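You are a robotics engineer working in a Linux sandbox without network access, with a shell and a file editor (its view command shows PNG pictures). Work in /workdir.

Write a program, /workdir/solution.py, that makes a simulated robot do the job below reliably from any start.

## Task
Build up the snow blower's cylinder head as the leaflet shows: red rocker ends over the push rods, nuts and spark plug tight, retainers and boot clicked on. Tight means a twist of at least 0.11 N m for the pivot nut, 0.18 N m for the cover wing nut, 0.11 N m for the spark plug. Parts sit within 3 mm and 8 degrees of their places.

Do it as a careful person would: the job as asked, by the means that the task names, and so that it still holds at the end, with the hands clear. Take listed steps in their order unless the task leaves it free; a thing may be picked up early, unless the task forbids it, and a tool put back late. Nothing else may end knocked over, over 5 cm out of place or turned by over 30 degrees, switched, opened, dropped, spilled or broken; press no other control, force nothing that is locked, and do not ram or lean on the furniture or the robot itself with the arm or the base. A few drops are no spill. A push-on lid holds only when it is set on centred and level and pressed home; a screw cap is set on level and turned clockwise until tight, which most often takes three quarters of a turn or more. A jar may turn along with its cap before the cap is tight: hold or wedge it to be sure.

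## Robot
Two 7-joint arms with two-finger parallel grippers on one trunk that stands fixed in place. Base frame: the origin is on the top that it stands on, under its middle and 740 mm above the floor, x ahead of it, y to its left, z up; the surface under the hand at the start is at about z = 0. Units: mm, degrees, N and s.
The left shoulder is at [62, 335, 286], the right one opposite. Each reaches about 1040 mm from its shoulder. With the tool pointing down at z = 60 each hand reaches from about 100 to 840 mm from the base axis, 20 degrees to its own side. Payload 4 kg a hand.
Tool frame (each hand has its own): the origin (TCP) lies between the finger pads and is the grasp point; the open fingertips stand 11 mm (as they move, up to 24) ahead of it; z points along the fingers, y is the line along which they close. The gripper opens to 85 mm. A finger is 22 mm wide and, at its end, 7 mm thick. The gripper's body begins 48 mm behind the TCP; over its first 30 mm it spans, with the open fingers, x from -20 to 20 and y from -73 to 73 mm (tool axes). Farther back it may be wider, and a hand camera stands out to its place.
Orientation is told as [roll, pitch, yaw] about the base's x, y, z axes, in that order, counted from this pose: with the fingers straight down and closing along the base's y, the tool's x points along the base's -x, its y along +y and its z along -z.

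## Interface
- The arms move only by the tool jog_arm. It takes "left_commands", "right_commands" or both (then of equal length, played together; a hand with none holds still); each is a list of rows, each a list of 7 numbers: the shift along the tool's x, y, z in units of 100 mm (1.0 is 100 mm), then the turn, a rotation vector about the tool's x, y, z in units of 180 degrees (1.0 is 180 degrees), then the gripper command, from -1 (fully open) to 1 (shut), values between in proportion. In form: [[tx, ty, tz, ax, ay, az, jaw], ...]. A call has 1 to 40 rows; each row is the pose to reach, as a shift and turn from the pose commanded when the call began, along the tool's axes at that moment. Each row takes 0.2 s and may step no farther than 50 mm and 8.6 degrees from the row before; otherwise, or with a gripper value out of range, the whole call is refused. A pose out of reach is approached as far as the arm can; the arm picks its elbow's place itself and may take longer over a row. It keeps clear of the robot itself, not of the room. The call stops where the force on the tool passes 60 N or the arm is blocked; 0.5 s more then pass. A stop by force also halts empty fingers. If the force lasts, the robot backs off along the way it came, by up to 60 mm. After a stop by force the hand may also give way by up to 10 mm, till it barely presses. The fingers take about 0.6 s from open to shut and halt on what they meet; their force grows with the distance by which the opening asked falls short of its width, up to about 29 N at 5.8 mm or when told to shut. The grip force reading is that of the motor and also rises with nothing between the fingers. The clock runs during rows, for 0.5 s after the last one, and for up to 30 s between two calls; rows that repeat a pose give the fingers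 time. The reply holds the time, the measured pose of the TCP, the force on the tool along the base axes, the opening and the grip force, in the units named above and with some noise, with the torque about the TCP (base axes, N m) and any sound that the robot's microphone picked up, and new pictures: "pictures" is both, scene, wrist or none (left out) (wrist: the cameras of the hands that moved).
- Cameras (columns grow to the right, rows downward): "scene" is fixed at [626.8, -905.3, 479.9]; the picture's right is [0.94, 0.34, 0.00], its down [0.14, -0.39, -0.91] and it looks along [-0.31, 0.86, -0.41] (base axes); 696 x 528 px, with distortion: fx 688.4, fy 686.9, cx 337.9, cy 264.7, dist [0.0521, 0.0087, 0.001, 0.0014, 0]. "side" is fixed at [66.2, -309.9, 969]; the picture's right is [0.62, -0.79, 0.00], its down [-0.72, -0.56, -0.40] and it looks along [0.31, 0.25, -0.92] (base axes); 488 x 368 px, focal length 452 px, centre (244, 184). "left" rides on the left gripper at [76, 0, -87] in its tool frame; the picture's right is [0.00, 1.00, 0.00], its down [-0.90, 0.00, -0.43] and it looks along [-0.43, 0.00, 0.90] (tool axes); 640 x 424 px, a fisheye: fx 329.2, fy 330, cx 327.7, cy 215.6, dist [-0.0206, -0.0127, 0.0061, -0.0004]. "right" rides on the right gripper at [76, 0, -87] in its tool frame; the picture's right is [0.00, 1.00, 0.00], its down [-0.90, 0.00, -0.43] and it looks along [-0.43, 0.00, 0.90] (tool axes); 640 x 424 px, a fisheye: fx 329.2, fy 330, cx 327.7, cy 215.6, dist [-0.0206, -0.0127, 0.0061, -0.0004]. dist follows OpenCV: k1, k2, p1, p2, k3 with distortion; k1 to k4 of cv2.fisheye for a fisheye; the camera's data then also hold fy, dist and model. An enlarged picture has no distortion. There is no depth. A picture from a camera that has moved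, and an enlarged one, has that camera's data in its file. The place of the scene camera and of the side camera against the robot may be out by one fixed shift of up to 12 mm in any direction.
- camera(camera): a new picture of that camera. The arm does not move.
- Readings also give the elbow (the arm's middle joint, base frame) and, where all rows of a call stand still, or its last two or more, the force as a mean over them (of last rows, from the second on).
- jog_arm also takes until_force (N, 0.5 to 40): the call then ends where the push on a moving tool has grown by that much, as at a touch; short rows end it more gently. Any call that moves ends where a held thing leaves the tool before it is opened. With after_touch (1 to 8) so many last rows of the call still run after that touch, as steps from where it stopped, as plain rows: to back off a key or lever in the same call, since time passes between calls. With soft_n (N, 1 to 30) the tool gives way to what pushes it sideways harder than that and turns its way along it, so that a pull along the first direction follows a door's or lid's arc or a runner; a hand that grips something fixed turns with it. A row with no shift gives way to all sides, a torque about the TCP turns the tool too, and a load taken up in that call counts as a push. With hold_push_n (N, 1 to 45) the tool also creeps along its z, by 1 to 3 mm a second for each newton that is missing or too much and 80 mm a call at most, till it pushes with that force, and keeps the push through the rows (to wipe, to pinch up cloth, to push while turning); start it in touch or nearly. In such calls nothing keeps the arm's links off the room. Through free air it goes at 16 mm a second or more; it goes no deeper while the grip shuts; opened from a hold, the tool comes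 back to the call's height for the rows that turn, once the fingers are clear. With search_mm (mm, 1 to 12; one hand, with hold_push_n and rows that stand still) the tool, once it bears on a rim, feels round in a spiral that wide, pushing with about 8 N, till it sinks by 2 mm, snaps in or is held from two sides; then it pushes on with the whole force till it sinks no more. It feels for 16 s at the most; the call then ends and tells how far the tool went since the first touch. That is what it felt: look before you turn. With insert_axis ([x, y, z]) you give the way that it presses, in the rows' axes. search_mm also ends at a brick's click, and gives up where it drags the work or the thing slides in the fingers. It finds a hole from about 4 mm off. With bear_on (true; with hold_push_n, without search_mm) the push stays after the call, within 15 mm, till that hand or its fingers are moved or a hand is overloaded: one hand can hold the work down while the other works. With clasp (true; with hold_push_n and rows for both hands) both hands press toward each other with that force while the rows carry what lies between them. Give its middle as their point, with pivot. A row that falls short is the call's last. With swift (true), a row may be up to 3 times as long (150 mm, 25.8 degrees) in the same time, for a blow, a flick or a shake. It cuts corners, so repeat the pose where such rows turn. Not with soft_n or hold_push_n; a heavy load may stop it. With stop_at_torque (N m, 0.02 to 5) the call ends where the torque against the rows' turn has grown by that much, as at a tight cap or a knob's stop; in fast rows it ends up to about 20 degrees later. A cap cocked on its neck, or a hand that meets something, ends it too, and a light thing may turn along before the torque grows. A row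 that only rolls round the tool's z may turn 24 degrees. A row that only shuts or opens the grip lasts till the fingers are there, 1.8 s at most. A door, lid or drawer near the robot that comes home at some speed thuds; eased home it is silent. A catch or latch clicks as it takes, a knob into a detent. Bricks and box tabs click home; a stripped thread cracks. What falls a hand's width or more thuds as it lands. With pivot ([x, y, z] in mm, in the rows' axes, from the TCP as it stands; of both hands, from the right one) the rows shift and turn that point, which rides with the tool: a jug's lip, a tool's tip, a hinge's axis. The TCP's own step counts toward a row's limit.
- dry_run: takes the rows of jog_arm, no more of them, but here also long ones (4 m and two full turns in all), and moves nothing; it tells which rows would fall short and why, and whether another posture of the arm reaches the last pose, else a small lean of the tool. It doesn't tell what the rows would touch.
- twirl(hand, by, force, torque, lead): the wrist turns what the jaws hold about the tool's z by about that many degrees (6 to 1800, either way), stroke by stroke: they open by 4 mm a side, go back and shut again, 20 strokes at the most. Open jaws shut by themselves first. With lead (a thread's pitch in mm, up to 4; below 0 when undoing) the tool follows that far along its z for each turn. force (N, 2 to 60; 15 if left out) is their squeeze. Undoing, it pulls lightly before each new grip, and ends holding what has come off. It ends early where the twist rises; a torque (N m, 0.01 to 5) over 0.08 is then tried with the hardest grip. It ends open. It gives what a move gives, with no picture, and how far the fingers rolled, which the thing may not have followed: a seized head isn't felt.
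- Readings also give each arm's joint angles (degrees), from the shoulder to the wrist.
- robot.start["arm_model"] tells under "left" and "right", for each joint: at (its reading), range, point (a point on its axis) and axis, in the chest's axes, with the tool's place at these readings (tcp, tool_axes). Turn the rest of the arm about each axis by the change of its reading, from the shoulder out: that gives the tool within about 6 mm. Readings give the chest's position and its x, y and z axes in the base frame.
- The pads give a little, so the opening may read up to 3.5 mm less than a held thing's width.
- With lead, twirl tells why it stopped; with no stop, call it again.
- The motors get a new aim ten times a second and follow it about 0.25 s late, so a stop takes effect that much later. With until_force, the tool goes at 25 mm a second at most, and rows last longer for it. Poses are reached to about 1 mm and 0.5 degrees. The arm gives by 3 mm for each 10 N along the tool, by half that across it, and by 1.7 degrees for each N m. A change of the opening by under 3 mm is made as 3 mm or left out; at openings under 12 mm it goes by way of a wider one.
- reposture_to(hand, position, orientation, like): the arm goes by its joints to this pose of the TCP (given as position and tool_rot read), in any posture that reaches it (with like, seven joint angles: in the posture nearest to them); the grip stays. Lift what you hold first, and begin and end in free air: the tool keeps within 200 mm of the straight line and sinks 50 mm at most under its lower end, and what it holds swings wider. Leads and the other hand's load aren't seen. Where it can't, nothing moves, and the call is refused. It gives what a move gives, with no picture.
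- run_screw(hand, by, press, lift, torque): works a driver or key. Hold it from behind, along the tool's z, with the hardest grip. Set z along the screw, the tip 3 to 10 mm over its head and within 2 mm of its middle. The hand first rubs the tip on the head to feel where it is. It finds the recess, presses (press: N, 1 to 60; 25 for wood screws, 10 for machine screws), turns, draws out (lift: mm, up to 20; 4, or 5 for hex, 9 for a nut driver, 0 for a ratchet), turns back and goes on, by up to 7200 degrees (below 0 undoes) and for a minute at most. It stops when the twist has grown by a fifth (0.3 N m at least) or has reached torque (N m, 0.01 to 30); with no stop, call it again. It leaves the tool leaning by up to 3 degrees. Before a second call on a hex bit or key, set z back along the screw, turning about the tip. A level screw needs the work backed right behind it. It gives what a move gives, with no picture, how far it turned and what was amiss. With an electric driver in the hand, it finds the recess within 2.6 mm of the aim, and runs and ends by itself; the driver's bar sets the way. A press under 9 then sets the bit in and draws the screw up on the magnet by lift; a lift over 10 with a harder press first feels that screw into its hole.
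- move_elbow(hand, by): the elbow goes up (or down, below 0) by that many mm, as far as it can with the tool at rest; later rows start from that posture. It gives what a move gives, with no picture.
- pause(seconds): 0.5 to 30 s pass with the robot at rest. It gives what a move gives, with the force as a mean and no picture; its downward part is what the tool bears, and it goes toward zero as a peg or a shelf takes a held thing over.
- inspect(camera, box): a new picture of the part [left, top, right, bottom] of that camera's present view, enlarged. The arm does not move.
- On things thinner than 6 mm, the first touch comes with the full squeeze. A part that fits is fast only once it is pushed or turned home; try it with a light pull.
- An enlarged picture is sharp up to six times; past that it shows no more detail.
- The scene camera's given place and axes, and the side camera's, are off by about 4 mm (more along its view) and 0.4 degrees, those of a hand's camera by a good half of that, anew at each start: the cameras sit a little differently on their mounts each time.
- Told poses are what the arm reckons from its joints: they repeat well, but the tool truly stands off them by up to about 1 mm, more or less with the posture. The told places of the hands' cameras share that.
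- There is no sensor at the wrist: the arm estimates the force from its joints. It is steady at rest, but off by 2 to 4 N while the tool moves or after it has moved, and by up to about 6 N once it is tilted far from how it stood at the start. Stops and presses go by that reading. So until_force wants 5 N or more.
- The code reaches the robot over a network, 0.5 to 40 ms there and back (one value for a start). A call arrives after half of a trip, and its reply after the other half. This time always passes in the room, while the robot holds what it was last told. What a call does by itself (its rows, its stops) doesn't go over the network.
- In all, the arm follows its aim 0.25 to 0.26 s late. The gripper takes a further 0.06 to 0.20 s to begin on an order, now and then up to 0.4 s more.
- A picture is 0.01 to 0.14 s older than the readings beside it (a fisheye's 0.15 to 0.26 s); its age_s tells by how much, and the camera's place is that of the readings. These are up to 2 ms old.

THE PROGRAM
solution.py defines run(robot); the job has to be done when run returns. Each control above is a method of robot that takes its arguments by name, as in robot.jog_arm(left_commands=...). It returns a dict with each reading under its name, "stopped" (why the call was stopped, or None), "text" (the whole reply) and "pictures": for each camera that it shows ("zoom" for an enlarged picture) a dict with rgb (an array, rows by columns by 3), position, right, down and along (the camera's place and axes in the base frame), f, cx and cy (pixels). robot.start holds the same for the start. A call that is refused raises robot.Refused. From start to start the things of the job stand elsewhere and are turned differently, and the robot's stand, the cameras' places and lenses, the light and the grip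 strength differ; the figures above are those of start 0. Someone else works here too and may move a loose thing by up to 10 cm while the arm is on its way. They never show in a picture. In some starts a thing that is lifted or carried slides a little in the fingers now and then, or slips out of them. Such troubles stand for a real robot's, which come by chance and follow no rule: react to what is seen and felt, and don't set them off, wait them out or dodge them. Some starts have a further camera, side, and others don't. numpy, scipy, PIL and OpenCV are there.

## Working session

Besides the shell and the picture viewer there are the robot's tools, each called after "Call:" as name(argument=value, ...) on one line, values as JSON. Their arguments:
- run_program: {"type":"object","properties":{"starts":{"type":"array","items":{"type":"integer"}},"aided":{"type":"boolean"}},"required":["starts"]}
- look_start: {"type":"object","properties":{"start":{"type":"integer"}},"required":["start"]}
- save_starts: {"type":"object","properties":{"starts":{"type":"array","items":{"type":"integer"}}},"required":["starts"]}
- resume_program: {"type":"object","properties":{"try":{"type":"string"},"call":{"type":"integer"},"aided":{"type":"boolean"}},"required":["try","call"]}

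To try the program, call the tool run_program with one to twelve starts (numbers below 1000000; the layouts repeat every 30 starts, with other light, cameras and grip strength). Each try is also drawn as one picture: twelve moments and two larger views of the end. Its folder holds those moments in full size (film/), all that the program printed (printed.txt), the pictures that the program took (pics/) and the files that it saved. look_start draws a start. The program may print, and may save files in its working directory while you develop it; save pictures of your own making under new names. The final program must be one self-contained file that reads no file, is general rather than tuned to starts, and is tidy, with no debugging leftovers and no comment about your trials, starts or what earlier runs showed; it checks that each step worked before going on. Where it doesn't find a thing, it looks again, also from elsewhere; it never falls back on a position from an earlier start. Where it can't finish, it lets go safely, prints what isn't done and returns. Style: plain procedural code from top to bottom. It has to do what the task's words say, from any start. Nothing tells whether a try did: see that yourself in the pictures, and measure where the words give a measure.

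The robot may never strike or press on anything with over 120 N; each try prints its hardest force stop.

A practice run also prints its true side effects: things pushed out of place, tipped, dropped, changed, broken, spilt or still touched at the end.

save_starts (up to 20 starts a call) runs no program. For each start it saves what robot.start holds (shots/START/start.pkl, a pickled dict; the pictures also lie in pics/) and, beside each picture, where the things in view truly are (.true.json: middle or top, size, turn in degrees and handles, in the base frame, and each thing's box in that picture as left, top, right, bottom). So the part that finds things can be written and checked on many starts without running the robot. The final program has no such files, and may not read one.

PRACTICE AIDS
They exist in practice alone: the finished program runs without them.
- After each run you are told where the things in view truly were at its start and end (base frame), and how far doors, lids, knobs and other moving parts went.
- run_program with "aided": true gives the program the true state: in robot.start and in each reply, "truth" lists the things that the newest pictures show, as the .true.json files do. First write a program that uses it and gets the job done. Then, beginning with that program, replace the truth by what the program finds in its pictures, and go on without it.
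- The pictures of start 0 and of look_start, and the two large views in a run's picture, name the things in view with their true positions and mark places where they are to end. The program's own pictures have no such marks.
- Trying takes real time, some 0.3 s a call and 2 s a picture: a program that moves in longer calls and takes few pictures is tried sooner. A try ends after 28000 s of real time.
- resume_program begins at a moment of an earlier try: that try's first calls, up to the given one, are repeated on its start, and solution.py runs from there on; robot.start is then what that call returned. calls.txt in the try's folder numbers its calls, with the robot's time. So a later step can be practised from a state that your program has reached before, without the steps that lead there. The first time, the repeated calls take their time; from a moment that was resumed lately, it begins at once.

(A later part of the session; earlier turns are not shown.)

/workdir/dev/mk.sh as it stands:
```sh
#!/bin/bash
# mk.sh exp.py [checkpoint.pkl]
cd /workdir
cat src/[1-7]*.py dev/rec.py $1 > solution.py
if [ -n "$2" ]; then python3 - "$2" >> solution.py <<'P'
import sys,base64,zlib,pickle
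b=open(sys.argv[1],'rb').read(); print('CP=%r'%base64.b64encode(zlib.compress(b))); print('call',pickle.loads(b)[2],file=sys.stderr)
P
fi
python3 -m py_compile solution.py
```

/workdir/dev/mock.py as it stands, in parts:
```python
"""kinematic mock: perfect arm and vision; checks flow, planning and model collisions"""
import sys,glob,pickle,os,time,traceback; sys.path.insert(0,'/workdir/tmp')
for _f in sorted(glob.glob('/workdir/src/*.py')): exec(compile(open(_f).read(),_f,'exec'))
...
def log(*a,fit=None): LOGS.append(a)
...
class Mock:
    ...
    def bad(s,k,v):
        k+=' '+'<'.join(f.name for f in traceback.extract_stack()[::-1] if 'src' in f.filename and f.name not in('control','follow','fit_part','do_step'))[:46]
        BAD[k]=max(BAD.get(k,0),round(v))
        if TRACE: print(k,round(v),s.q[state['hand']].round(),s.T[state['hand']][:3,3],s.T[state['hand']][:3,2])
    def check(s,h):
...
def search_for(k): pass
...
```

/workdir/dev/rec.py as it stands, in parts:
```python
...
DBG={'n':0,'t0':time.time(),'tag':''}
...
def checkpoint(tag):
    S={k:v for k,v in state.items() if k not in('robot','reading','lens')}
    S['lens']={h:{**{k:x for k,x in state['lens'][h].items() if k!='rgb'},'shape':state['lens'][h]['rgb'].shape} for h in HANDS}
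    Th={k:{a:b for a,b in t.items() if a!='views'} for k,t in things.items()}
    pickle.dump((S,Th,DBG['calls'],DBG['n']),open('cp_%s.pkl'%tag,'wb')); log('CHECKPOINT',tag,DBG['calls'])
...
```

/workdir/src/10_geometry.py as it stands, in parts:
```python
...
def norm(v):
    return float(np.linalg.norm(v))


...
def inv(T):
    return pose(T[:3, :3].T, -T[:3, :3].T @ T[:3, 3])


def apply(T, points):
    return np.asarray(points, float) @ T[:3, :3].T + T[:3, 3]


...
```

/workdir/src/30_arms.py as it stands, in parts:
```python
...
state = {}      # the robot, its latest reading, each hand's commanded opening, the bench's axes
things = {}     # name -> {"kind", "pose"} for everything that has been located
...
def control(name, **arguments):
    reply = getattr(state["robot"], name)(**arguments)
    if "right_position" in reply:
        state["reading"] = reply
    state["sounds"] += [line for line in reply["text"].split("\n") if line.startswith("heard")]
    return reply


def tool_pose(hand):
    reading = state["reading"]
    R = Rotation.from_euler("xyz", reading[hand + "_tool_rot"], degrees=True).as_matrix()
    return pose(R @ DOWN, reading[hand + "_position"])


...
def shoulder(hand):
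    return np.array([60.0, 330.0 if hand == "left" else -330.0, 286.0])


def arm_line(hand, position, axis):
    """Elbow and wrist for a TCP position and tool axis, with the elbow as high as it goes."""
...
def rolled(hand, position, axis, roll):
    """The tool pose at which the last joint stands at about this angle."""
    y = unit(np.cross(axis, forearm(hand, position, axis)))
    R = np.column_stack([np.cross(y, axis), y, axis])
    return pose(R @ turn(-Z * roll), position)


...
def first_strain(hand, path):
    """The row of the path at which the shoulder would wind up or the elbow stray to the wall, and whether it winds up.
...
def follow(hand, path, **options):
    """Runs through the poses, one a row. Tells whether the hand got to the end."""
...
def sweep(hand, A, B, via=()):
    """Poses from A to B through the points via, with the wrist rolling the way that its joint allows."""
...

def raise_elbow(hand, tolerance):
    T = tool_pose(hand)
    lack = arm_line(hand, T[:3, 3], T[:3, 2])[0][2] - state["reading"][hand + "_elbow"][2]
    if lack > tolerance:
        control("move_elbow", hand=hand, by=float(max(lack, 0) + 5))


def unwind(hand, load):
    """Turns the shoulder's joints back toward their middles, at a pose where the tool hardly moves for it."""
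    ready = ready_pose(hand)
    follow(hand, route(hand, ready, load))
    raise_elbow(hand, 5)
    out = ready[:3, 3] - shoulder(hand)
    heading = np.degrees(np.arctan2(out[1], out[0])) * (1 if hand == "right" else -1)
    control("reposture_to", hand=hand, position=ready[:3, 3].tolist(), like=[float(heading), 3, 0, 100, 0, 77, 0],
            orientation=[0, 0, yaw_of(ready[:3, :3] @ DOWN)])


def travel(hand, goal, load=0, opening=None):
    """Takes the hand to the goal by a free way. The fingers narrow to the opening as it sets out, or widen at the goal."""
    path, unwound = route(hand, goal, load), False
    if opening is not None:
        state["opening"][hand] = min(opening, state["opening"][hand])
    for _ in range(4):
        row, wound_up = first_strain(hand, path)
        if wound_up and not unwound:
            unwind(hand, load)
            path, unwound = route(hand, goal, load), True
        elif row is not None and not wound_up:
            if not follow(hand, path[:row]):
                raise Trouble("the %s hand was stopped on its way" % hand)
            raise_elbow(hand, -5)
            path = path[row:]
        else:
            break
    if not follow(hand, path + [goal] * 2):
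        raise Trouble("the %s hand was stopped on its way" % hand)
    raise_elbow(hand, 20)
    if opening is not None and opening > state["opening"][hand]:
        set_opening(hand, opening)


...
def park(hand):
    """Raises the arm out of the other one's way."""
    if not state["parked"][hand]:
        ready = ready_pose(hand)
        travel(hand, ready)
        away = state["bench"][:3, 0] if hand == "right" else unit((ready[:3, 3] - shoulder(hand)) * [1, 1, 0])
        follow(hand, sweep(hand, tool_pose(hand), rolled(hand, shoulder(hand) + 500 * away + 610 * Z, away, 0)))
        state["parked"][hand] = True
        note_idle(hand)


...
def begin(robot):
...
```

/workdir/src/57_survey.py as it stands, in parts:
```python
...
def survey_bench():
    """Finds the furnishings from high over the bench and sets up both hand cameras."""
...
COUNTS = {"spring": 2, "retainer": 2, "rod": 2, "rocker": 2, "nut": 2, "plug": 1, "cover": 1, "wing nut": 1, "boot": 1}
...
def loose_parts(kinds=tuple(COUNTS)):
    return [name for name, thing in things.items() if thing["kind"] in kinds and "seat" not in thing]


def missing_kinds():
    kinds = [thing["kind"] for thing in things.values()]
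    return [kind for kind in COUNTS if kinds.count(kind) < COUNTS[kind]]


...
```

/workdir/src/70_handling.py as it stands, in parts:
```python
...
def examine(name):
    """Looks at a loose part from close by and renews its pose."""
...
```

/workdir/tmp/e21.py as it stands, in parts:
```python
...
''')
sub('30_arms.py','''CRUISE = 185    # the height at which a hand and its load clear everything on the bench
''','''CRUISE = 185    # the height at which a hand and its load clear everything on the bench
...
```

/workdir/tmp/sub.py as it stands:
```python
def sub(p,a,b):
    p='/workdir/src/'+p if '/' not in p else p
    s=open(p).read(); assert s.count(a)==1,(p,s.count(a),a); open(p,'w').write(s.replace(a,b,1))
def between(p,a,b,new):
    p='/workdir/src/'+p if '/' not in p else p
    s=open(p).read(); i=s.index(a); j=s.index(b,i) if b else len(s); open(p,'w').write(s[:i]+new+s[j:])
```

View /workdir/start0/pics/000_scene.png

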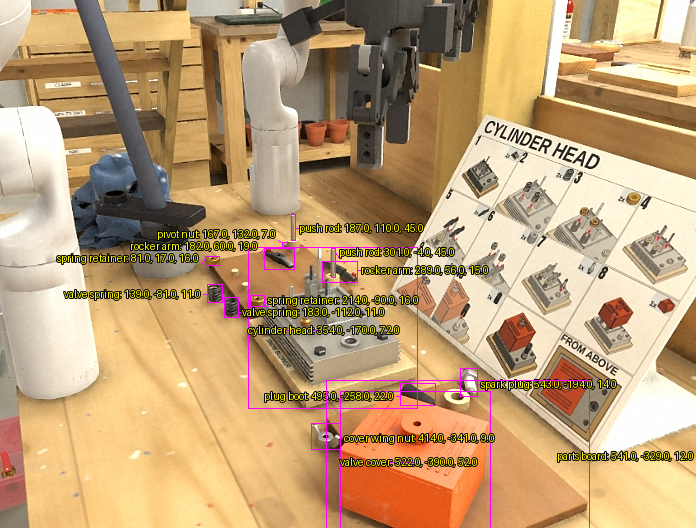

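```bash
cd /workdir/dev; export OMP_NUM_THREADS=1
python3 - <<'EOF'
import sys; sys.path.insert(0,'/workdir/tmp')
from sub import *
sub('30_arms.py','''        follow(hand, sweep(hand, tool_pose(hand), rolled(hand, shoulder(hand) + 500 * away + 610 * Z, away, 0)))
''','''        raised = rolled(hand, shoulder(hand) + 500 * away + 610 * Z, away, 0)
        if first_strain(hand, sweep(hand, tool_pose(hand), raised))[0] is not None:
            unwind(hand, 0)
        follow(hand, sweep(hand, tool_pose(hand), raised))
''')
EOF
cat > survey.py <<'EOF'
def run(robot):
    import traceback
    try:
        begin(robot); survey_bench(); search_for(list(COUNTS)); log('MISSING',missing_kinds(),state['reading']['clock']); checkpoint('s')
        for n in sorted(loose_parts(),key=lambda n:-apply(inv(state['bench']),things[n]['pose'][:3,3])[0]):
            DBG['tag']=n
            try: examine(n)
            except Trouble as e: log('TROUBLE',e)
        search_for(list(COUNTS)); log('MISSING',missing_kinds(),state['reading']['clock']); state['step']=0; checkpoint(0)
    except Exception: log(traceback.format_exc()); print('EXC')
EOF
./mk.sh dev/survey.py; (python3 mock.py worlds/0 worlds/1  2>&1 | cut -c1-300) > ../tmp/a0.txt 2>&1 & (python3 mock.py worlds/5 worlds/8 2>&1 | cut -c1-300) > ../tmp/a1.txt 2>&1; wait; cat ../tmp/a0.txt ../tmp/a1.txt
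```

```text
0  spr r1 spr r1 ret r2>l1 ret l1 rod l1 rod l1 roc l1 roc l2>l1
   {'wall left glide<pick_up': 242, 'wall left pick_up': 253}
 nut r1[84] nut r1[84] plu r2>r1[296]
   {'limit right q7 glide<set_down': 180, 'limit right q7 rise<set_down': 179}
 cov r1 win r1[296] boo r3>r2>r1 t 903 pics 160 unw 1 elbow 253
1  spr l1 spr l1 ret l1 ret l2>l1 rod l1 rod l1 roc l2>r1 roc r1 nut r3>l2>l1[84]
   {'limit left q7 travel<set_down': 181, 'limit left q7 glide<set_down': 187, 'limit left q7 rise<set_down': 186}
 nut l1[84] plu r3>r2>r1[296] cov r1 win r1[296] boo r2>r1
   {'limit right q7 glide<set_down': 179, 'limit right q7 rise<set_down': 178}
 t 1025 pics 168 unw 1 elbow 190
5  spr r1 spr r2>l1
   {'limit right q7 glide<set_down': 177, 'limit right q7 rise<set_down': 177, 'limit right q6 unwind<travel<park<activate<examine<next_move': 133}
 ret l1 ret l1 rod l1 rod l1 roc l1 roc l1 nut l1[84] nut l1[80] plu r2>r1[296]
   {'limit right q7 glide<set_down': 178, 'limit right q7 rise<set_down': 176}
 cov r1 win r1[296] boo r3>r2>r1
   {'limit right q5 travel<set_down': 178, 'limit right q7 travel<put_on': 183, 'limit right q7 glide<put_on': 181, 'limit right q7 glide<line_up<put_on': 177, 'limit right q7 rise<put_on': 176, 'limit right q7 travel<click_on<fasten': 178, 'limit right q7 glide<click_on<fasten': 177, 'limit right q
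 t 945 pics 156 unw 2 elbow 185
8  spr r1
   {'limit right q7 withdraw<leave': 181, 'limit right q7 travel<leave': 181, 'limit right q5 travel<leave': 177}
 spr r1 ret r2>l1 ret r1 rod r1 rod r1 roc r1 roc r1 nut r2>l1[84]
   {'limit right q7 travel<set_down': 189, 'limit right q7 raise_elbow<travel<set_down': 189, 'limit right q7 glide<set_down': 198, 'limit right q7 rise<set_down': 196, 'limit right q7 travel<look_at<examine<next_move': 186}
 nut l1[80] plu l2>r1[296](22s) cov r1 win r1[296] boo r2>r1
   {'limit right q7 travel<set_down': 184, 'limit right q7 glide<set_down': 194, 'limit right q7 rise<set_down': 193, 'limit right q7 travel<look_at<examine<next_move': 180}
 t 965 pics 156 unw 1 elbow 216
```

```bash
cd /workdir/dev; export OMP_NUM_THREADS=1
sed -i "s/s.T\[state\['hand'\]\]\[:3,2\])/s.T[state['hand']][:3,2],round(roll_of(state['hand'],s.T[state['hand']])),round(reach_margin(state['hand'],s.T[state['hand']])),arm_line(state['hand'],s.T[state['hand']][:3,3],s.T[state['hand']][:3,2])[0],joint_chain(state['hand'],s.q[state['hand']])[2][3])/" mock.py
(TRACE=1 python3 mock.py worlds/0 | cut -c1-250 | awk '!s[$1 $2 $3 $4]++' > ../tmp/a0.txt) & (TRACE=1 python3 mock.py worlds/8 | cut -c1-250 | awk '!s[$1 $2 $3 $4]++' > ../tmp/a1.txt); wait; grep -h -E "^(wall|limit)" ../tmp/a0.txt ../tmp/a1.txt
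```

```text
wall left glide<pick_up 233 [ 18.  34. -19. 137. -85.   8.  63.] [289.    63.8   79.66] [-0.03 -0.36 -0.93] -23 10 [212.05 230.91 665.87] [282.09 262.92 636.88]
wall left glide<pick_up 242 [ 17.  35. -21. 137. -96.   6.  74.] [289.    63.8   46.66] [-0.03 -0.36 -0.93] -24 9 [245.98 208.8  643.72] [292.07 264.7  630.7 ]
wall left glide<pick_up 231 [  20.   36.  -17.  137. -103.    9.   81.] [289.    63.8   46.66] [-0.03 -0.36 -0.93] -24 9 [245.98 208.8  643.72] [291.13 250.8  628.41]
wall left pick_up 240 [  18.   36.  -20.  137. -100.    7.   78.] [289.    63.8   34.66] [-0.03 -0.36 -0.93] -25 9 [258.2  200.83 634.24] [292.83 261.51 629.57]
wall left pick_up 253 [ 14.  36. -25. 137. -94.   4.  72.] [289.    63.8   34.66] [-0.03 -0.36 -0.93] -25 9 [258.2  200.83 634.24] [296.96 275.55 629.26]
wall left pick_up 248 [ 15.  35. -24. 137. -83.   5.  61.] [289.    63.8   34.66] [-0.03 -0.36 -0.93] -25 9 [258.2  200.83 634.24] [289.95 275.36 633.96]
limit right q7 glide<set_down 177 [  67.   50.   26.  142.   60.   31. -177.] [ 321.54 -364.75   93.21] [ 0.27 -0.74 -0.61] -155 8 [ 251.28 -117.97  595.34] [192.52 -33.65 553.49]
limit right q7 rise<set_down 179 [  67.   53.   26.  141.   61.   29. -179.] [ 321.54 -364.75   52.71] [ 0.27 -0.74 -0.61] -154 9 [280.36 -85.74 548.71] [195.48 -21.29 537.57]
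limit right q7 travel<set_down 180 [ 21.  33.  56. 138. -52.  64. 180.] [260.93 -99.39 263.56] [ 0.14  0.48 -0.87] 120 21 [ -18.43 -370.59  697.63] [ 278.1 -253.5  637.5]
limit right q7 raise_elbow<travel<set_down 189 [ 17.  40.  51. 139. -61.  62. 189.] [ 287.97 -270.08   67.96] [-0.11  0.49 -0.87] 150 13 [ 267.68 -401.9   645.08] [ 324.84 -257.82  604.78]
limit right q7 glide<set_down 191 [ 16.  42.  49. 139. -63.  61. 191.] [ 287.97 -270.08   67.96] [-0.11  0.49 -0.87] 150 13 [ 267.68 -401.9   645.08] [ 337.66 -259.62  594.09]
limit right q7 rise<set_down 196 [ 14.  47.  47. 140. -68.  60. 196.] [ 287.97 -270.08   27.46] [-0.11  0.49 -0.87] 150 13 [ 314.18 -418.    609.87] [ 362.39 -263.78  570.86]
limit right q7 travel<look_at<examine<next_move 186 [ 21.  36.  53. 139. -58.  60. 186.] [ 287.97 -270.08   77.46] [-0.11  0.49 -0.87] 149 14 [ 256.43 -398.01  652.1 ] [ 298.58 -247.71  622.56]
```

```bash
cd /workdir; grep -h -B1 move_elbow runs/020_start0/log.txt runs/019_start{0,1}/log.txt | cut -c1-215 | sed -E 's/ F \[.*\] g [0-9. ]*/ /' | head -16;  grep -h "move_elbow" runs/019_*/log.txt | wc -l
```

```text
#22 inspect -> v009 
#23 move_elbow right {'by': 16.405823023142602} t 44.4 p [399.7, -170.2, 235.6] r [0.2, -11.8, 179.8] q [5, 23, -24, 94, 4, 75, -29] 
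--
=====STEP 0 spring t 80.9 real 154
#37 move_elbow right {'by': 16.47312941723999} t 87.7 p [533.9, -272.6, 337.5] r [-0.1, 0.1, -79.7] q [-8, 25, -25, 71, 10, 86, 85] 
--
#39 inspect -> v016 0 spring
#40 move_elbow right {'by': 21.10299275615671} t 92.8 p [231.2, -151.4, 89.0] r [-0.1, 27.9, -40.2] q [3, 29, -18, 133, -26, 36, 143] 
--
PLAN retainer 2 ('right', 2, array([ 0.25, -0.97, -0.07,  1.52, -0.93, -0.26,  0.25, -5.69, -0.26,  0.  , -0.97, 21.98]), 1.8, np.float64(1.3))
#134 move_elbow right {'by': 18.810866332874866} t 228.6 p [127.9, -22.8, 92.1] r [-0.2, 27.9, -40.0] q [36, 27, -18, 136, -50, 26, 135] 
--
PLAN rocker 1 ('left', 1, array([-0. ,  1. ,  0. ,  0. ,  1. ,  0. ,  0. , 27. ,  0. ,  0. , -1. , 20.5]), np.float64(3.5), 4.0)
#246 move_elbow left {'by': 16.552003876447202} t 406.0 p [148.9, -156.6, 125.8] r [-0.3, -11.9, 100.2] q [71, 45, -16, 77, 11, 72, -9] 
--
PLAN nut 2 ('right', 1, array([-0.87,  0.5 ,  0.  , -3.46,  0.5 ,  0.87,  0.  ,  2.  ,  0.  ,  0.  , -1.  , 19.44]), np.float64(1.5), 4.0)
182
```

```bash
cd /workdir/dev; export OMP_NUM_THREADS=1
python3 - <<'EOF'
import sys; sys.path.insert(0,'/workdir/tmp')
from sub import *
between('30_arms.py','def raise_elbow','def unwind','''def raise_elbow(hand, tolerance):
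    """Brings the elbow back to its highest place if it has drifted farther than this from there."""
    T = tool_pose(hand)
    lack = arm_line(hand, T[:3, 3], T[:3, 2])[0] - state["reading"][hand + "_elbow"]
    if norm(lack) > tolerance:
        control("move_elbow", hand=hand, by=float(max(lack[2], 0) + 5))


''')
sub('30_arms.py','raise_elbow(hand, 5)','raise_elbow(hand, 30)')
sub('30_arms.py','raise_elbow(hand, -5)','raise_elbow(hand, 0)')
sub('30_arms.py','raise_elbow(hand, 20)','raise_elbow(hand, 70)')
EOF
./mk.sh dev/survey.py; python3 mock.py worlds/0 | cut -c1-300
```

```text
0  spr r1 spr r1 ret r2>l1 ret l1 rod l1 rod l1 roc l1 roc l2>l1
   {'wall left glide<pick_up': 217, 'wall left pick_up': 223}
 nut r1[84] nut r1[84] plu r2>r1[296]
   {'limit right q7 travel<set_down': 178, 'limit right q7 glide<set_down': 188, 'limit right q7 rise<set_down': 186}
 cov r1 win r1[296] boo r3>r2>r1 t 903 pics 160 unw 0 elbow 223
```

Call:
run_program(starts=[2,3,7,11,12,13,15,19,24,26,27,29])

```text
start 2: the program ran to its end; ended at 180 s after 99 calls; force stops 0; side effects: none; picture: runs/021_start2/film.png
truly, at the start (base frame, mm): cylinder head middle [441.0, -149.0, 72.0], turned -135.0 degrees; valve spring middle [107.0, -40.0, 11.0], turned -72.0 degrees; push rod middle [187.0, 110.0, 45.0], turned -45.0 degrees; rocker arm middle [201.0, 48.0, 19.0], turned -45.0 degrees; valve spring middle [221.0, -82.0, 23.0], turned 56.0 degrees; push rod middle [301.0, -4.0, 45.0], turned -45.0 degrees; rocker arm middle [292.0, 54.0, 16.0], turned 173.0 degrees; valve cover middle [582.0, -368.0, 52.0], turned -43.0 degrees; spring retainer middle [234.0, -2.0, 16.0], turned -128.0 degrees; pivot nut middle [168.0, 90.0, 19.0], turned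 -49.0 degrees; spring retainer middle [205.0, -129.0, 4.0], turned 26.0 degrees; pivot nut middle [293.0, -35.0, 19.0], turned 129.0 degrees; cover wing nut middle [525.0, -299.0, 21.0], turned -156.0 degrees; spark plug middle [564.0, -203.0, 9.0], turned 74.0 degrees; plug boot middle [431.0, -449.0, 10.0], turned -137.0 degrees; parts board middle [202.0, 11.0, 16.0], turned -45.0 degrees
truly, at the end (base frame, mm): cylinder head middle [441.0, -149.0, 72.0], turned -135.0 degrees; valve spring middle [107.0, -40.0, 11.0], turned -72.0 degrees; push rod middle [187.0, 110.0, 45.0], turned -45.0 degrees; rocker arm middle [201.0, 48.0, 19.0], turned -45.0 degrees; valve spring middle [221.0, -82.0, 23.0], turned 56.0 degrees; push rod middle [301.0, -4.0, 45.0], turned -45.0 degrees; rocker arm middle [292.0, 54.0, 16.0], turned 173.0 degrees; valve cover middle [582.0, -368.0, 52.0], turned -43.0 degrees; spring retainer middle [234.0, -2.0, 16.0], turned -128.0 degrees; pivot nut middle [168.0, 90.0, 19.0], turned -49.0 degrees; spring retainer middle [205.0, -129.0, 4.0], turned 26.0 degrees; pivot nut middle [293.0, -35.0, 19.0], turned 129.0 degrees; cover wing nut middle [525.0, -299.0, 21.0], turned -156.0 degrees; spark plug middle [564.0, -203.0, 9.0], turned 74.0 degrees; plug boot middle [431.0, -449.0, 10.0], turned -137.0 degrees; parts board middle [202.0, 11.0, 16.0], turned -45.0 degrees

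start 3: the program ran to its end; ended at 189 s after 103 calls; force stops 0; side effects: none; picture: runs/021_start3/film.png
truly, at the start (base frame, mm): cylinder head middle [398.0, -135.0, 72.0], turned -151.0 degrees; valve spring middle [153.0, -88.0, 11.0], turned 108.0 degrees; push rod middle [187.0, 110.0, 45.0], turned -45.0 degrees; rocker arm middle [109.0, 69.0, 16.0], turned 96.0 degrees; valve spring middle [117.0, -42.0, 11.0], turned -125.0 degrees; push rod middle [301.0, -4.0, 45.0], turned -45.0 degrees; rocker arm middle [263.0, 6.0, 19.0], turned 130.0 degrees; valve cover middle [575.0, -363.0, 52.0], turned -45.0 degrees; spring retainer middle [257.0, 54.0, 16.0], turned -39.0 degrees; pivot nut middle [237.0, 109.0, 8.0], turned 144.0 degrees; spring retainer middle [214.0, -90.0, 16.0], turned -45.0 degrees; pivot nut middle [257.0, -47.0, 19.0], turned -45.0 degrees; cover wing nut middle [481.0, -403.0, 9.0], turned 119.0 degrees; spark plug middle [530.0, -198.0, 22.0], turned -12.0 degrees; plug boot middle [501.0, -311.0, 22.0], turned -131.0 degrees; parts board middle [541.0, -329.0, 12.0], turned -45.0 degrees
truly, at the end (base frame, mm): cylinder head middle [398.0, -135.0, 72.0], turned -151.0 degrees; valve spring middle [153.0, -88.0, 11.0], turned 108.0 degrees; push rod middle [187.0, 110.0, 45.0], turned -45.0 degrees; rocker arm middle [109.0, 69.0, 16.0], turned 96.0 degrees; valve spring middle [117.0, -42.0, 11.0], turned -125.0 degrees; push rod middle [301.0, -4.0, 45.0], turned -45.0 degrees; rocker arm middle [263.0, 6.0, 19.0], turned 130.0 degrees; valve cover middle [575.0, -363.0, 52.0], turned -45.0 degrees; spring retainer middle [257.0, 54.0, 16.0], turned -39.0 degrees; pivot nut middle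 [237.0, 109.0, 8.0], turned 144.0 degrees; spring retainer middle [214.0, -90.0, 16.0], turned -45.0 degrees; pivot nut middle [257.0, -47.0, 19.0], turned -45.0 degrees; cover wing nut middle [481.0, -403.0, 9.0], turned 119.0 degrees; spark plug middle [530.0, -198.0, 22.0], turned -12.0 degrees; plug boot middle [501.0, -311.0, 22.0], turned -131.0 degrees; parts board middle [202.0, 11.0, 16.0], turned -45.0 degrees

start 7: the program ran to its end; ended at 188 s after 104 calls; force stops 0; side effects: none; picture: runs/021_start7/film.png
truly, at the start (base frame, mm): cylinder head middle [353.0, -203.0, 72.0], turned -129.0 degrees; valve spring middle [139.0, -14.0, 23.0], turned -45.0 degrees; push rod middle [187.0, 110.0, 45.0], turned -45.0 degrees; rocker arm middle [201.0, 48.0, 19.0], turned -45.0 degrees; valve spring middle [133.0, -80.0, 10.0], turned 139.0 degrees; push rod middle [301.0, -4.0, 45.0], turned -45.0 degrees; rocker arm middle [239.0, 10.0, 19.0], turned -45.0 degrees; valve cover middle [559.0, -402.0, 52.0], turned 62.0 degrees; spring retainer middle [95.0, 12.0, 16.0], turned -161.0 degrees; pivot nut middle [176.0, 139.0, 7.0], turned 41.0 degrees; spring retainer middle [116.0, 51.0, 16.0], turned 85.0 degrees; pivot nut middle [166.0, 67.0, 19.0], turned 175.0 degrees; cover wing nut middle [460.0, -345.0, 21.0], turned 0.0 degrees; spark plug middle [553.0, -268.0, 22.0], turned -11.0 degrees; plug boot middle [516.0, -296.0, 22.0], turned -176.0 degrees; parts board middle [541.0, -329.0, 12.0], turned -45.0 degrees
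truly, at the end (base frame, mm): cylinder head middle [353.0, -203.0, 72.0], turned -129.0 degrees; valve spring middle [139.0, -14.0, 23.0], turned -45.0 degrees; push rod middle [187.0, 110.0, 45.0], turned -45.0 degrees; rocker arm middle [201.0, 48.0, 19.0], turned -45.0 degrees; valve spring middle [133.0, -80.0, 10.0], turned 139.0 degrees; push rod middle [301.0, -4.0, 45.0], turned -45.0 degrees; rocker arm middle [239.0, 10.0, 19.0], turned -45.0 degrees; valve cover middle [559.0, -402.0, 52.0], turned 62.0 degrees; spring retainer middle [95.0, 12.0, 16.0], turned -161.0 degrees; pivot nut middle [176.0, 139.0, 7.0], turned 41.0 degrees; spring retainer middle [116.0, 51.0, 16.0], turned 85.0 degrees; pivot nut middle [166.0, 67.0, 19.0], turned 175.0 degrees; cover wing nut middle [460.0, -345.0, 21.0], turned 0.0 degrees; spark plug middle [553.0, -268.0, 22.0], turned -11.0 degrees; plug boot middle [516.0, -296.0, 22.0], turned -176.0 degrees; parts board middle [202.0, 11.0, 16.0], turned -45.0 degrees

start 11: the program ran to its end; ended at 182 s after 99 calls; force stops 0; side effects: none; picture: runs/021_start11/film.png
truly, at the start (base frame, mm): cylinder head middle [400.0, -129.0, 72.0], turned 138.0 degrees; valve spring middle [100.0, -37.0, 11.0], turned -168.0 degrees; push rod middle [187.0, 110.0, 45.0], turned -45.0 degrees; rocker arm middle [201.0, 48.0, 19.0], turned -45.0 degrees; valve spring middle [156.0, -47.0, 23.0], turned -2.0 degrees; push rod middle [301.0, -4.0, 45.0], turned -45.0 degrees; rocker arm middle [291.0, 78.0, 7.0], turned -80.0 degrees; valve cover middle [589.0, -368.0, 52.0], turned -39.0 degrees; spring retainer middle [101.0, 23.0, 16.0], turned -45.0 degrees; pivot nut middle [144.0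, 66.0, 19.0], turned -45.0 degrees; spring retainer middle [214.0, -90.0, 16.0], turned -45.0 degrees; pivot nut middle [257.0, -47.0, 19.0], turned -45.0 degrees; cover wing nut middle [481.0, -364.0, 21.0], turned -43.0 degrees; spark plug middle [577.0, -250.0, 19.0], turned 58.0 degrees; plug boot middle [503.0, -320.0, 22.0], turned -74.0 degrees; leaflet middle [672.0, -76.0, 133.0], turned -41.0 degrees
truly, at the end (base frame, mm): cylinder head middle [400.0, -129.0, 72.0], turned 138.0 degrees; valve spring middle [100.0, -37.0, 11.0], turned -168.0 degrees; push rod middle [187.0, 110.0, 45.0], turned -45.0 degrees; rocker arm middle [201.0, 48.0, 19.0], turned -45.0 degrees; valve spring middle [156.0, -47.0, 23.0], turned -2.0 degrees; push rod middle [301.0, -4.0, 45.0], turned -45.0 degrees; rocker arm middle [291.0, 78.0, 7.0], turned -80.0 degrees; valve cover middle [589.0, -368.0, 52.0], turned -39.0 degrees; spring retainer middle [101.0, 23.0, 16.0], turned -45.0 degrees; pivot nut middle [144.0, 66.0, 19.0], turned -45.0 degrees; spring retainer middle [214.0, -90.0, 16.0], turned -45.0 degrees; pivot nut middle [257.0, -47.0, 19.0], turned -45.0 degrees; cover wing nut middle [481.0, -364.0, 21.0], turned -43.0 degrees; spark plug middle [577.0, -250.0, 19.0], turned 58.0 degrees; plug boot middle [503.0, -320.0, 22.0], turned -74.0 degrees; parts board middle [202.0, 11.0, 16.0], turned -45.0 degrees

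start 12: the program ran to its end; ended at 163 s after 94 calls; force stops 0; side effects: none; picture: runs/021_start12/film.png
truly, at the start (base frame, mm): cylinder head middle [368.0, -151.0, 72.0], turned 64.0 degrees; valve spring middle [169.0, -69.0, 23.0], turned 24.0 degrees; push rod middle [187.0, 110.0, 45.0], turned -45.0 degrees; rocker arm middle [236.0, 52.0, 19.0], turned 108.0 degrees; valve spring middle [213.0, -32.0, 23.0], turned -142.0 degrees; push rod middle [301.0, -4.0, 45.0], turned -45.0 degrees; rocker arm middle [276.0, 26.0, 19.0], turned -44.0 degrees; valve cover middle [537.0, -404.0, 52.0], turned -148.0 degrees; spring retainer middle [89.0, -5.0, 11.0], turned 72.0 degrees; pivot nut middle [203.0, 84.0, 19.0], turned -125.0 degrees; spring retainer middle [214.0, -90.0, 16.0], turned -45.0 degrees; pivot nut middle [166.0, 50.0, 19.0], turned 29.0 degrees; cover wing nut middle [513.0, -284.0, 21.0], turned 26.0 degrees; spark plug middle [543.0, -193.0, 9.0], turned -44.0 degrees; plug boot middle [441.0, -368.0, 17.0], turned -94.0 degrees; leaflet middle [641.0, -58.0, 133.0], turned -47.0 degrees
truly, at the end (base frame, mm): cylinder head middle [368.0, -151.0, 72.0], turned 64.0 degrees; valve spring middle [169.0, -69.0, 23.0], turned 24.0 degrees; push rod middle [187.0, 110.0, 45.0], turned -45.0 degrees; rocker arm middle [236.0, 52.0, 19.0], turned 108.0 degrees; valve spring middle [213.0, -32.0, 23.0], turned -142.0 degrees; push rod middle [301.0, -4.0, 45.0], turned -45.0 degrees; rocker arm middle [276.0, 26.0, 19.0], turned -44.0 degrees; valve cover middle [537.0, -404.0, 52.0], turned -148.0 degrees; spring retainer middle [89.0, -5.0, 11.0], turned 72.0 degrees; pivot nut middle [203.0, 84.0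, 19.0], turned -125.0 degrees; spring retainer middle [214.0, -90.0, 16.0], turned -45.0 degrees; pivot nut middle [166.0, 50.0, 19.0], turned 29.0 degrees; cover wing nut middle [513.0, -284.0, 21.0], turned 26.0 degrees; spark plug middle [543.0, -193.0, 9.0], turned -44.0 degrees; plug boot middle [441.0, -368.0, 17.0], turned -94.0 degrees; parts board middle [202.0, 11.0, 16.0], turned -45.0 degrees

start 13: the program ran to its end; ended at 196 s after 102 calls; force stops 0; side effects: none; picture: runs/021_start13/film.png
truly, at the start (base frame, mm): cylinder head middle [283.0, -99.0, 72.0], turned -45.0 degrees; valve spring middle [65.0, 79.0, 23.0], turned 128.0 degrees; push rod middle [117.0, 180.0, 45.0], turned -45.0 degrees; rocker arm middle [130.0, 119.0, 19.0], turned -45.0 degrees; valve spring middle [104.0, -42.0, 10.0], turned -45.0 degrees; push rod middle [230.0, 67.0, 45.0], turned -45.0 degrees; rocker arm middle [168.0, 81.0, 19.0], turned -45.0 degrees; valve cover middle [494.0, -331.0, 52.0], turned -7.0 degrees; spring retainer middle [-7.0, 68.0, 4.0], turned -177.0 degrees; pivot nut middle [73.0, 136.0, 19.0], turned -45.0 degrees; spring retainer middle [178.0, -21.0, 11.0], turned 60.0 degrees; pivot nut middle [280.0, 70.0, 8.0], turned 89.0 degrees; cover wing nut middle [409.0, -260.0, 21.0], turned 82.0 degrees; spark plug middle [431.0, -128.0, 14.0], turned 109.0 degrees; plug boot middle [448.0, -221.0, 22.0], turned -106.0 degrees; leaflet middle [559.0, -23.0, 133.0], turned -39.0 degrees
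truly, at the end (base frame, mm): cylinder head middle [283.0, -99.0, 72.0], turned -45.0 degrees; valve spring middle [65.0, 79.0, 23.0], turned 128.0 degrees; push rod middle [117.0, 180.0, 45.0], turned -45.0 degrees; rocker arm middle [130.0, 119.0, 19.0], turned -45.0 degrees; valve spring middle [104.0, -42.0, 10.0], turned -45.0 degrees; push rod middle [230.0, 67.0, 45.0], turned -45.0 degrees; rocker arm middle [168.0, 81.0, 19.0], turned -45.0 degrees; valve cover middle [494.0, -331.0, 52.0], turned -7.0 degrees; spring retainer middle [-7.0, 68.0, 4.0], turned -177.0 degrees; pivot nut middle [73.0, 136.0, 19.0], turned -45.0 degrees; spring retainer middle [178.0, -21.0, 11.0], turned 60.0 degrees; pivot nut middle [280.0, 70.0, 8.0], turned 89.0 degrees; cover wing nut middle [409.0, -260.0, 21.0], turned 82.0 degrees; spark plug middle [431.0, -128.0, 14.0], turned 109.0 degrees; plug boot middle [448.0, -221.0, 22.0], turned -106.0 degrees; parts board middle [131.0, 81.0, 16.0], turned -45.0 degrees

start 15: the program ran to its end; ended at 190 s after 112 calls; force stops 0; side effects: none; picture: runs/021_start15/film.png
truly, at the start (base frame, mm): cylinder head middle [368.0, -225.0, 72.0], turned 118.0 degrees; valve spring middle [247.0, -121.0, 23.0], turned -76.0 degrees; push rod middle [187.0, 39.0, 45.0], turned -45.0 degrees; rocker arm middle [187.0, -21.0, 19.0], turned -62.0 degrees; valve spring middle [105.0, -100.0, 11.0], turned 40.0 degrees; push rod middle [301.0, -74.0, 45.0], turned -45.0 degrees; rocker arm middle [274.0, 19.0, 7.0], turned -94.0 degrees; valve cover middle [562.0, -460.0, 52.0], turned 141.0 degrees; spring retainer middle [206.0, 67.0, 10.0], turned 64.0 degrees; pivot nut middle [114.0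, -35.0, 19.0], turned 31.0 degrees; spring retainer middle [214.0, -161.0, 16.0], turned -45.0 degrees; pivot nut middle [56.0, -38.0, 8.0], turned -127.0 degrees; cover wing nut middle [431.0, -421.0, 9.0], turned -40.0 degrees; spark plug middle [664.0, -392.0, 15.0], turned 59.0 degrees; plug boot middle [510.0, -351.0, 22.0], turned 151.0 degrees; leaflet middle [636.0, -124.0, 133.0], turned -38.0 degrees
truly, at the end (base frame, mm): cylinder head middle [368.0, -225.0, 72.0], turned 118.0 degrees; valve spring middle [247.0, -121.0, 23.0], turned -76.0 degrees; push rod middle [187.0, 39.0, 45.0], turned -45.0 degrees; rocker arm middle [187.0, -21.0, 19.0], turned -62.0 degrees; valve spring middle [105.0, -100.0, 11.0], turned 40.0 degrees; push rod middle [301.0, -74.0, 45.0], turned -45.0 degrees; rocker arm middle [274.0, 19.0, 7.0], turned -94.0 degrees; valve cover middle [562.0, -460.0, 52.0], turned 141.0 degrees; spring retainer middle [206.0, 67.0, 10.0], turned 64.0 degrees; pivot nut middle [114.0, -35.0, 19.0], turned 31.0 degrees; spring retainer middle [214.0, -161.0, 16.0], turned -45.0 degrees; pivot nut middle [56.0, -38.0, 8.0], turned -127.0 degrees; cover wing nut middle [431.0, -421.0, 9.0], turned -40.0 degrees; spark plug middle [664.0, -392.0, 15.0], turned 59.0 degrees; plug boot middle [510.0, -351.0, 22.0], turned 151.0 degrees; parts board middle [202.0, -60.0, 16.0], turned -45.0 degrees

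start 19: the program ran to its end; ended at 191 s after 101 calls; force stops 0; side effects: none; picture: runs/021_start19/film.png
truly, at the start (base frame, mm): cylinder head middle [361.0, -231.0, 72.0], turned -44.0 degrees; valve spring middle [123.0, -124.0, 11.0], turned 59.0 degrees; push rod middle [187.0, 39.0, 45.0], turned -45.0 degrees; rocker arm middle [91.0, -38.0, 19.0], turned -73.0 degrees; valve spring middle [180.0, -88.0, 23.0], turned 161.0 degrees; push rod middle [301.0, -74.0, 45.0], turned -45.0 degrees; rocker arm middle [195.0, -186.0, 16.0], turned 92.0 degrees; valve cover middle [575.0, -433.0, 52.0], turned -45.0 degrees; spring retainer middle [270.0, 3.0, 10.0], turned 141.0 degrees; pivot nut middle [144.0, -5.0, 19.0], turned -45.0 degrees; spring retainer middle [283.0, -117.0, 16.0], turned 108.0 degrees; pivot nut middle [334.0, -60.0, 7.0], turned -9.0 degrees; cover wing nut middle [506.0, -510.0, 10.0], turned -145.0 degrees; spark plug middle [514.0, -280.0, 22.0], turned -152.0 degrees; plug boot middle [475.0, -506.0, 10.0], turned -99.0 degrees; parts board middle [541.0, -400.0, 12.0], turned -45.0 degrees
truly, at the end (base frame, mm): cylinder head middle [361.0, -231.0, 72.0], turned -44.0 degrees; valve spring middle [123.0, -124.0, 11.0], turned 59.0 degrees; push rod middle [187.0, 39.0, 45.0], turned -45.0 degrees; rocker arm middle [91.0, -38.0, 19.0], turned -73.0 degrees; valve spring middle [180.0, -88.0, 23.0], turned 161.0 degrees; push rod middle [301.0, -74.0, 45.0], turned -45.0 degrees; rocker arm middle [195.0, -186.0, 16.0], turned 92.0 degrees; valve cover middle [575.0, -433.0, 52.0], turned -45.0 degrees; spring retainer middle [270.0, 3.0, 10.0], turned 141.0 degrees; pivot nut middle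 [144.0, -5.0, 19.0], turned -45.0 degrees; spring retainer middle [283.0, -117.0, 16.0], turned 108.0 degrees; pivot nut middle [334.0, -60.0, 7.0], turned -9.0 degrees; cover wing nut middle [506.0, -510.0, 10.0], turned -145.0 degrees; spark plug middle [514.0, -280.0, 22.0], turned -152.0 degrees; plug boot middle [475.0, -506.0, 10.0], turned -99.0 degrees; parts board middle [202.0, -60.0, 16.0], turned -45.0 degrees

start 24: the program ran to its end; ended at 193 s after 111 calls; force stops 0; side effects: none; picture: runs/021_start24/film.png
truly, at the start (base frame, mm): cylinder head middle [270.0, -110.0, 72.0], turned -150.0 degrees; valve spring middle [64.0, 77.0, 23.0], turned 148.0 degrees; push rod middle [117.0, 180.0, 45.0], turned -45.0 degrees; rocker arm middle [130.0, 119.0, 19.0], turned -45.0 degrees; valve spring middle [82.0, 14.0, 23.0], turned 100.0 degrees; push rod middle [230.0, 67.0, 45.0], turned -45.0 degrees; rocker arm middle [168.0, 81.0, 19.0], turned -45.0 degrees; valve cover middle [490.0, -339.0, 52.0], turned 61.0 degrees; spring retainer middle [30.0, 94.0, 16.0], turned -45.0 degrees; pivot nut middle [61.0, 182.0, 8.0], turned -135.0 degrees; spring retainer middle [144.0, -19.0, 16.0], turned -45.0 degrees; pivot nut middle [186.0, 23.0, 19.0], turned -45.0 degrees; cover wing nut middle [362.0, -307.0, 9.0], turned -61.0 degrees; spark plug middle [342.0, -261.0, 14.0], turned 177.0 degrees; plug boot middle [428.0, -237.0, 22.0], turned 40.0 degrees; leaflet middle [607.0, -34.0, 133.0], turned -40.0 degrees
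truly, at the end (base frame, mm): cylinder head middle [270.0, -110.0, 72.0], turned -150.0 degrees; valve spring middle [64.0, 77.0, 23.0], turned 148.0 degrees; push rod middle [117.0, 180.0, 45.0], turned -45.0 degrees; rocker arm middle [130.0, 119.0, 19.0], turned -45.0 degrees; valve spring middle [82.0, 14.0, 23.0], turned 100.0 degrees; push rod middle [230.0, 67.0, 45.0], turned -45.0 degrees; rocker arm middle [168.0, 81.0, 19.0], turned -45.0 degrees; valve cover middle [490.0, -339.0, 52.0], turned 61.0 degrees; spring retainer middle [30.0, 94.0, 16.0], turned -45.0 degrees; pivot nut middle [61.0, 182.0, 8.0], turned -135.0 degrees; spring retainer middle [144.0, -19.0, 16.0], turned -45.0 degrees; pivot nut middle [186.0, 23.0, 19.0], turned -45.0 degrees; cover wing nut middle [362.0, -307.0, 9.0], turned -61.0 degrees; spark plug middle [342.0, -261.0, 14.0], turned 177.0 degrees; plug boot middle [428.0, -237.0, 22.0], turned 40.0 degrees; parts board middle [131.0, 81.0, 16.0], turned -45.0 degrees

start 26: the program ran to its end; ended at 181 s after 105 calls; force stops 0; side effects: none; picture: runs/021_start26/film.png
truly, at the start (base frame, mm): cylinder head middle [358.0, -173.0, 72.0], turned 39.0 degrees; valve spring middle [231.0, -36.0, 23.0], turned 89.0 degrees; push rod middle [187.0, 110.0, 45.0], turned -45.0 degrees; rocker arm middle [201.0, 48.0, 19.0], turned -45.0 degrees; valve spring middle [124.0, -57.0, 11.0], turned 149.0 degrees; push rod middle [301.0, -4.0, 45.0], turned -45.0 degrees; rocker arm middle [305.0, 46.0, 15.0], turned 127.0 degrees; valve cover middle [557.0, -359.0, 52.0], turned 129.0 degrees; spring retainer middle [80.0, -20.0, 4.0], turned 30.0 degrees; pivot nut middle [163.0, 74.0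, 19.0], turned -177.0 degrees; spring retainer middle [236.0, -104.0, 11.0], turned -7.0 degrees; pivot nut middle [313.0, -49.0, 8.0], turned 51.0 degrees; cover wing nut middle [424.0, -373.0, 9.0], turned 23.0 degrees; spark plug middle [468.0, -227.0, 11.0], turned 140.0 degrees; plug boot middle [496.0, -426.0, 15.0], turned -128.0 degrees; parts board middle [542.0, -323.0, 12.0], turned -46.0 degrees
truly, at the end (base frame, mm): cylinder head middle [358.0, -173.0, 72.0], turned 39.0 degrees; valve spring middle [231.0, -36.0, 23.0], turned 89.0 degrees; push rod middle [187.0, 110.0, 45.0], turned -45.0 degrees; rocker arm middle [201.0, 48.0, 19.0], turned -45.0 degrees; valve spring middle [124.0, -57.0, 11.0], turned 149.0 degrees; push rod middle [301.0, -4.0, 45.0], turned -45.0 degrees; rocker arm middle [305.0, 46.0, 15.0], turned 127.0 degrees; valve cover middle [557.0, -359.0, 52.0], turned 129.0 degrees; spring retainer middle [80.0, -20.0, 4.0], turned 30.0 degrees; pivot nut middle [163.0, 74.0, 19.0], turned -177.0 degrees; spring retainer middle [236.0, -104.0, 11.0], turned -7.0 degrees; pivot nut middle [313.0, -49.0, 8.0], turned 51.0 degrees; cover wing nut middle [424.0, -373.0, 9.0], turned 23.0 degrees; spark plug middle [468.0, -227.0, 11.0], turned 140.0 degrees; plug boot middle [496.0, -426.0, 15.0], turned -128.0 degrees; parts board middle [202.0, 11.0, 16.0], turned -45.0 degrees

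start 27: the program ran to its end; ended at 186 s after 100 calls; force stops 0; side effects: none; picture: runs/021_start27/film.png
truly, at the start (base frame, mm): cylinder head middle [387.0, -136.0, 72.0], turned -127.0 degrees; valve spring middle [106.0, -30.0, 11.0], turned 83.0 degrees; push rod middle [187.0, 110.0, 45.0], turned -45.0 degrees; rocker arm middle [201.0, 48.0, 19.0], turned -45.0 degrees; valve spring middle [206.0, -32.0, 23.0], turned -37.0 degrees; push rod middle [301.0, -4.0, 45.0], turned -45.0 degrees; rocker arm middle [111.0, 47.0, 19.0], turned -148.0 degrees; valve cover middle [572.0, -356.0, 52.0], turned 45.0 degrees; spring retainer middle [147.0, 111.0, 10.0], turned -149.0 degrees; pivot nut middle [341.0, -3.0, 7.0], turned -44.0 degrees; spring retainer middle [226.0, -119.0, 10.0], turned -13.0 degrees; pivot nut middle [237.0, -73.0, 19.0], turned -119.0 degrees; cover wing nut middle [454.0, -372.0, 12.0], turned 27.0 degrees; spark plug middle [531.0, -277.0, 22.0], turned 29.0 degrees; plug boot middle [462.0, -313.0, 22.0], turned 41.0 degrees; leaflet middle [669.0, -78.0, 133.0], turned -45.0 degrees
truly, at the end (base frame, mm): cylinder head middle [387.0, -136.0, 72.0], turned -127.0 degrees; valve spring middle [106.0, -30.0, 11.0], turned 83.0 degrees; push rod middle [187.0, 110.0, 45.0], turned -45.0 degrees; rocker arm middle [201.0, 48.0, 19.0], turned -45.0 degrees; valve spring middle [206.0, -32.0, 23.0], turned -37.0 degrees; push rod middle [301.0, -4.0, 45.0], turned -45.0 degrees; rocker arm middle [111.0, 47.0, 19.0], turned -148.0 degrees; valve cover middle [572.0, -356.0, 52.0], turned 45.0 degrees; spring retainer middle [147.0, 111.0, 10.0], turned -149.0 degrees; pivot nut middle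 [341.0, -3.0, 7.0], turned -44.0 degrees; spring retainer middle [226.0, -119.0, 10.0], turned -13.0 degrees; pivot nut middle [237.0, -73.0, 19.0], turned -119.0 degrees; cover wing nut middle [454.0, -372.0, 12.0], turned 27.0 degrees; spark plug middle [531.0, -277.0, 22.0], turned 29.0 degrees; plug boot middle [462.0, -313.0, 22.0], turned 41.0 degrees; parts board middle [202.0, 11.0, 16.0], turned -45.0 degrees

start 29: the program ran to its end; ended at 181 s after 103 calls; force stops 0; side effects: none; picture: runs/021_start29/film.png
truly, at the start (base frame, mm): cylinder head middle [354.0, -170.0, 72.0], turned -45.0 degrees; valve spring middle [211.0, -11.0, 23.0], turned 81.0 degrees; push rod middle [187.0, 110.0, 45.0], turned -45.0 degrees; rocker arm middle [243.0, 50.0, 19.0], turned 173.0 degrees; valve spring middle [125.0, -28.0, 23.0], turned 103.0 degrees; push rod middle [301.0, -4.0, 45.0], turned -45.0 degrees; rocker arm middle [196.0, -112.0, 17.0], turned -86.0 degrees; valve cover middle [585.0, -369.0, 52.0], turned -43.0 degrees; spring retainer middle [169.0, 90.0, 16.0], turned -43.0 degrees; pivot nut middle [128.0, 25.0, 19.0], turned 153.0 degrees; spring retainer middle [329.0, -20.0, 4.0], turned 47.0 degrees; pivot nut middle [264.0, -31.0, 19.0], turned 174.0 degrees; cover wing nut middle [478.0, -306.0, 21.0], turned -105.0 degrees; spark plug middle [533.0, -218.0, 22.0], turned -9.0 degrees; plug boot middle [440.0, -467.0, 10.0], turned -128.0 degrees; leaflet middle [651.0, -88.0, 133.0], turned -47.0 degrees
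truly, at the end (base frame, mm): cylinder head middle [354.0, -170.0, 72.0], turned -45.0 degrees; valve spring middle [211.0, -11.0, 23.0], turned 81.0 degrees; push rod middle [187.0, 110.0, 45.0], turned -45.0 degrees; rocker arm middle [243.0, 50.0, 19.0], turned 173.0 degrees; valve spring middle [125.0, -28.0, 23.0], turned 103.0 degrees; push rod middle [301.0, -4.0, 45.0], turned -45.0 degrees; rocker arm middle [196.0, -112.0, 17.0], turned -86.0 degrees; valve cover middle [585.0, -369.0, 52.0], turned -43.0 degrees; spring retainer middle [169.0, 90.0, 16.0], turned -43.0 degrees; pivot nut middle [128.0, 25.0, 19.0], turned 153.0 degrees; spring retainer middle [329.0, -20.0, 4.0], turned 47.0 degrees; pivot nut middle [264.0, -31.0, 19.0], turned 174.0 degrees; cover wing nut middle [478.0, -306.0, 21.0], turned -105.0 degrees; spark plug middle [533.0, -218.0, 22.0], turned -9.0 degrees; plug boot middle [440.0, -467.0, 10.0], turned -128.0 degrees; parts board middle [202.0, 11.0, 16.0], turned -45.0 degrees
```

```bash
cd /workdir; for r in runs/021_*; do k=${r##*start}; cp $r/cp_0.pkl dev/worlds/$k; echo "$k: $(grep -E '^(MISSING|TROUBLE|SHUNNED|Traceback)' $r/log.txt | cut -c1-90 | tr '\n' ' ') | $(grep -E "^#.*\['" $r/log.txt | sed -E "s/.* q \[[^]]*\] //" | cut -c1-80 | sort | uniq -c | tr '\n' ' ') | ring $(grep ^ring $r/log.txt | awk '{printf "%s/%s ",$2,$3}') | min $(grep ^examine $r/log.txt | sed -E 's/examine ([a-z ]+) ([12]) ([0-9.]+).*/\3 \1/' | sort | head -2 | tr '\n' ' ')"; done; cat tmp/truth.py | head -20
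```

```text
11: MISSING [] 76.5 MISSING [] 182.1  |  | ring 0.98/0.005 0.87/0.006 0.95/0.006 0.87/0.002  | min 0.81 retainer 0.82 plug 
12: MISSING [] 70.4 MISSING [] 163.4  |  | ring 0.87/0.008 0.87/0.008 0.87/0.007 0.86/0.003  | min 0.72 rod 0.75 rod 
13: SHUNNED the left hand was stopped on its way [358.67 -74.81 222.84] MISSING [] 75.4 MISSING [] 195.8  |       1 ['the left upper arm leant on something, up to 36 N']       1 ['the left upper arm leant on something, up to 54 N', 'stopped in row 5 (left ha  | ring 0.28/0.014 0.34/0.026 0.87/0.01 0.87/0.012  | min 0.66 rocker 0.66 spring 
15: MISSING [] 74.1 MISSING [] 190.2  |  | ring 0.96/0.006 0.87/0.01  | min 0.69 retainer 0.71 spring 
19: MISSING [] 75.9 MISSING [] 190.7  |  | ring 0.96/0.013 0.87/0.006 0.96/0.009 0.88/0.016  | min 0.73 rod 0.76 rocker 
2: MISSING [] 75.5 MISSING [] 180.2  |  | ring 0.95/0.013 0.87/0.02 0.87/0.008 0.98/0.009  | min 0.68 rocker 0.7 rod 
24: MISSING [] 79.3 MISSING [] 192.9  |       1 ['the left upper arm leant on something, up to 38 N']       1 ['the left upper arm leant on something, up to 39 N']  | ring 0.88/0.01 0.87/0.011 0.47/0.089  | min 0.64 spring 0.71 rocker 
26: MISSING [] 80.8 MISSING [] 181.1  |  | ring 0.46/0.012 0.98/0.006 0.87/0.002  | min 0.59 retainer 0.7 rocker 
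27: MISSING [] 72.7 MISSING [] 185.9  |  | ring 0.95/0.008 0.86/0.003 0.95/0.005 0.86/0.008  | min 0.77 rod 0.78 spring 
29: MISSING [] 79.8 MISSING [] 180.8  |  | ring 0.88/0.006 0.98/0.005 0.87/0.008 0.96/0.006  | min 0.6 retainer 0.7 rocker 
3: MISSING [] 77.0 MISSING [] 188.7  |  | ring 0.87/0.013 0.87/0.015 -0.49/0.114  | min 0.61 retainer 0.64 rod 
7: MISSING [] 80.2 MISSING [] 188.4  |  | ring 0.95/0.012 0.87/0.011 0.87/0.012 0.87/0.012  | min 0.66 spring 0.69 cover 
import json,glob
def truth(i):
    th={}
    for f in glob.glob(f'/workdir/shots/{i}/pics/*.true.json'):
        for t in json.load(open(f))['things']:
            th[(t['name'],tuple(t['centre']))]=t
    return sorted(th.values(),key=lambda t:t['name'])
```

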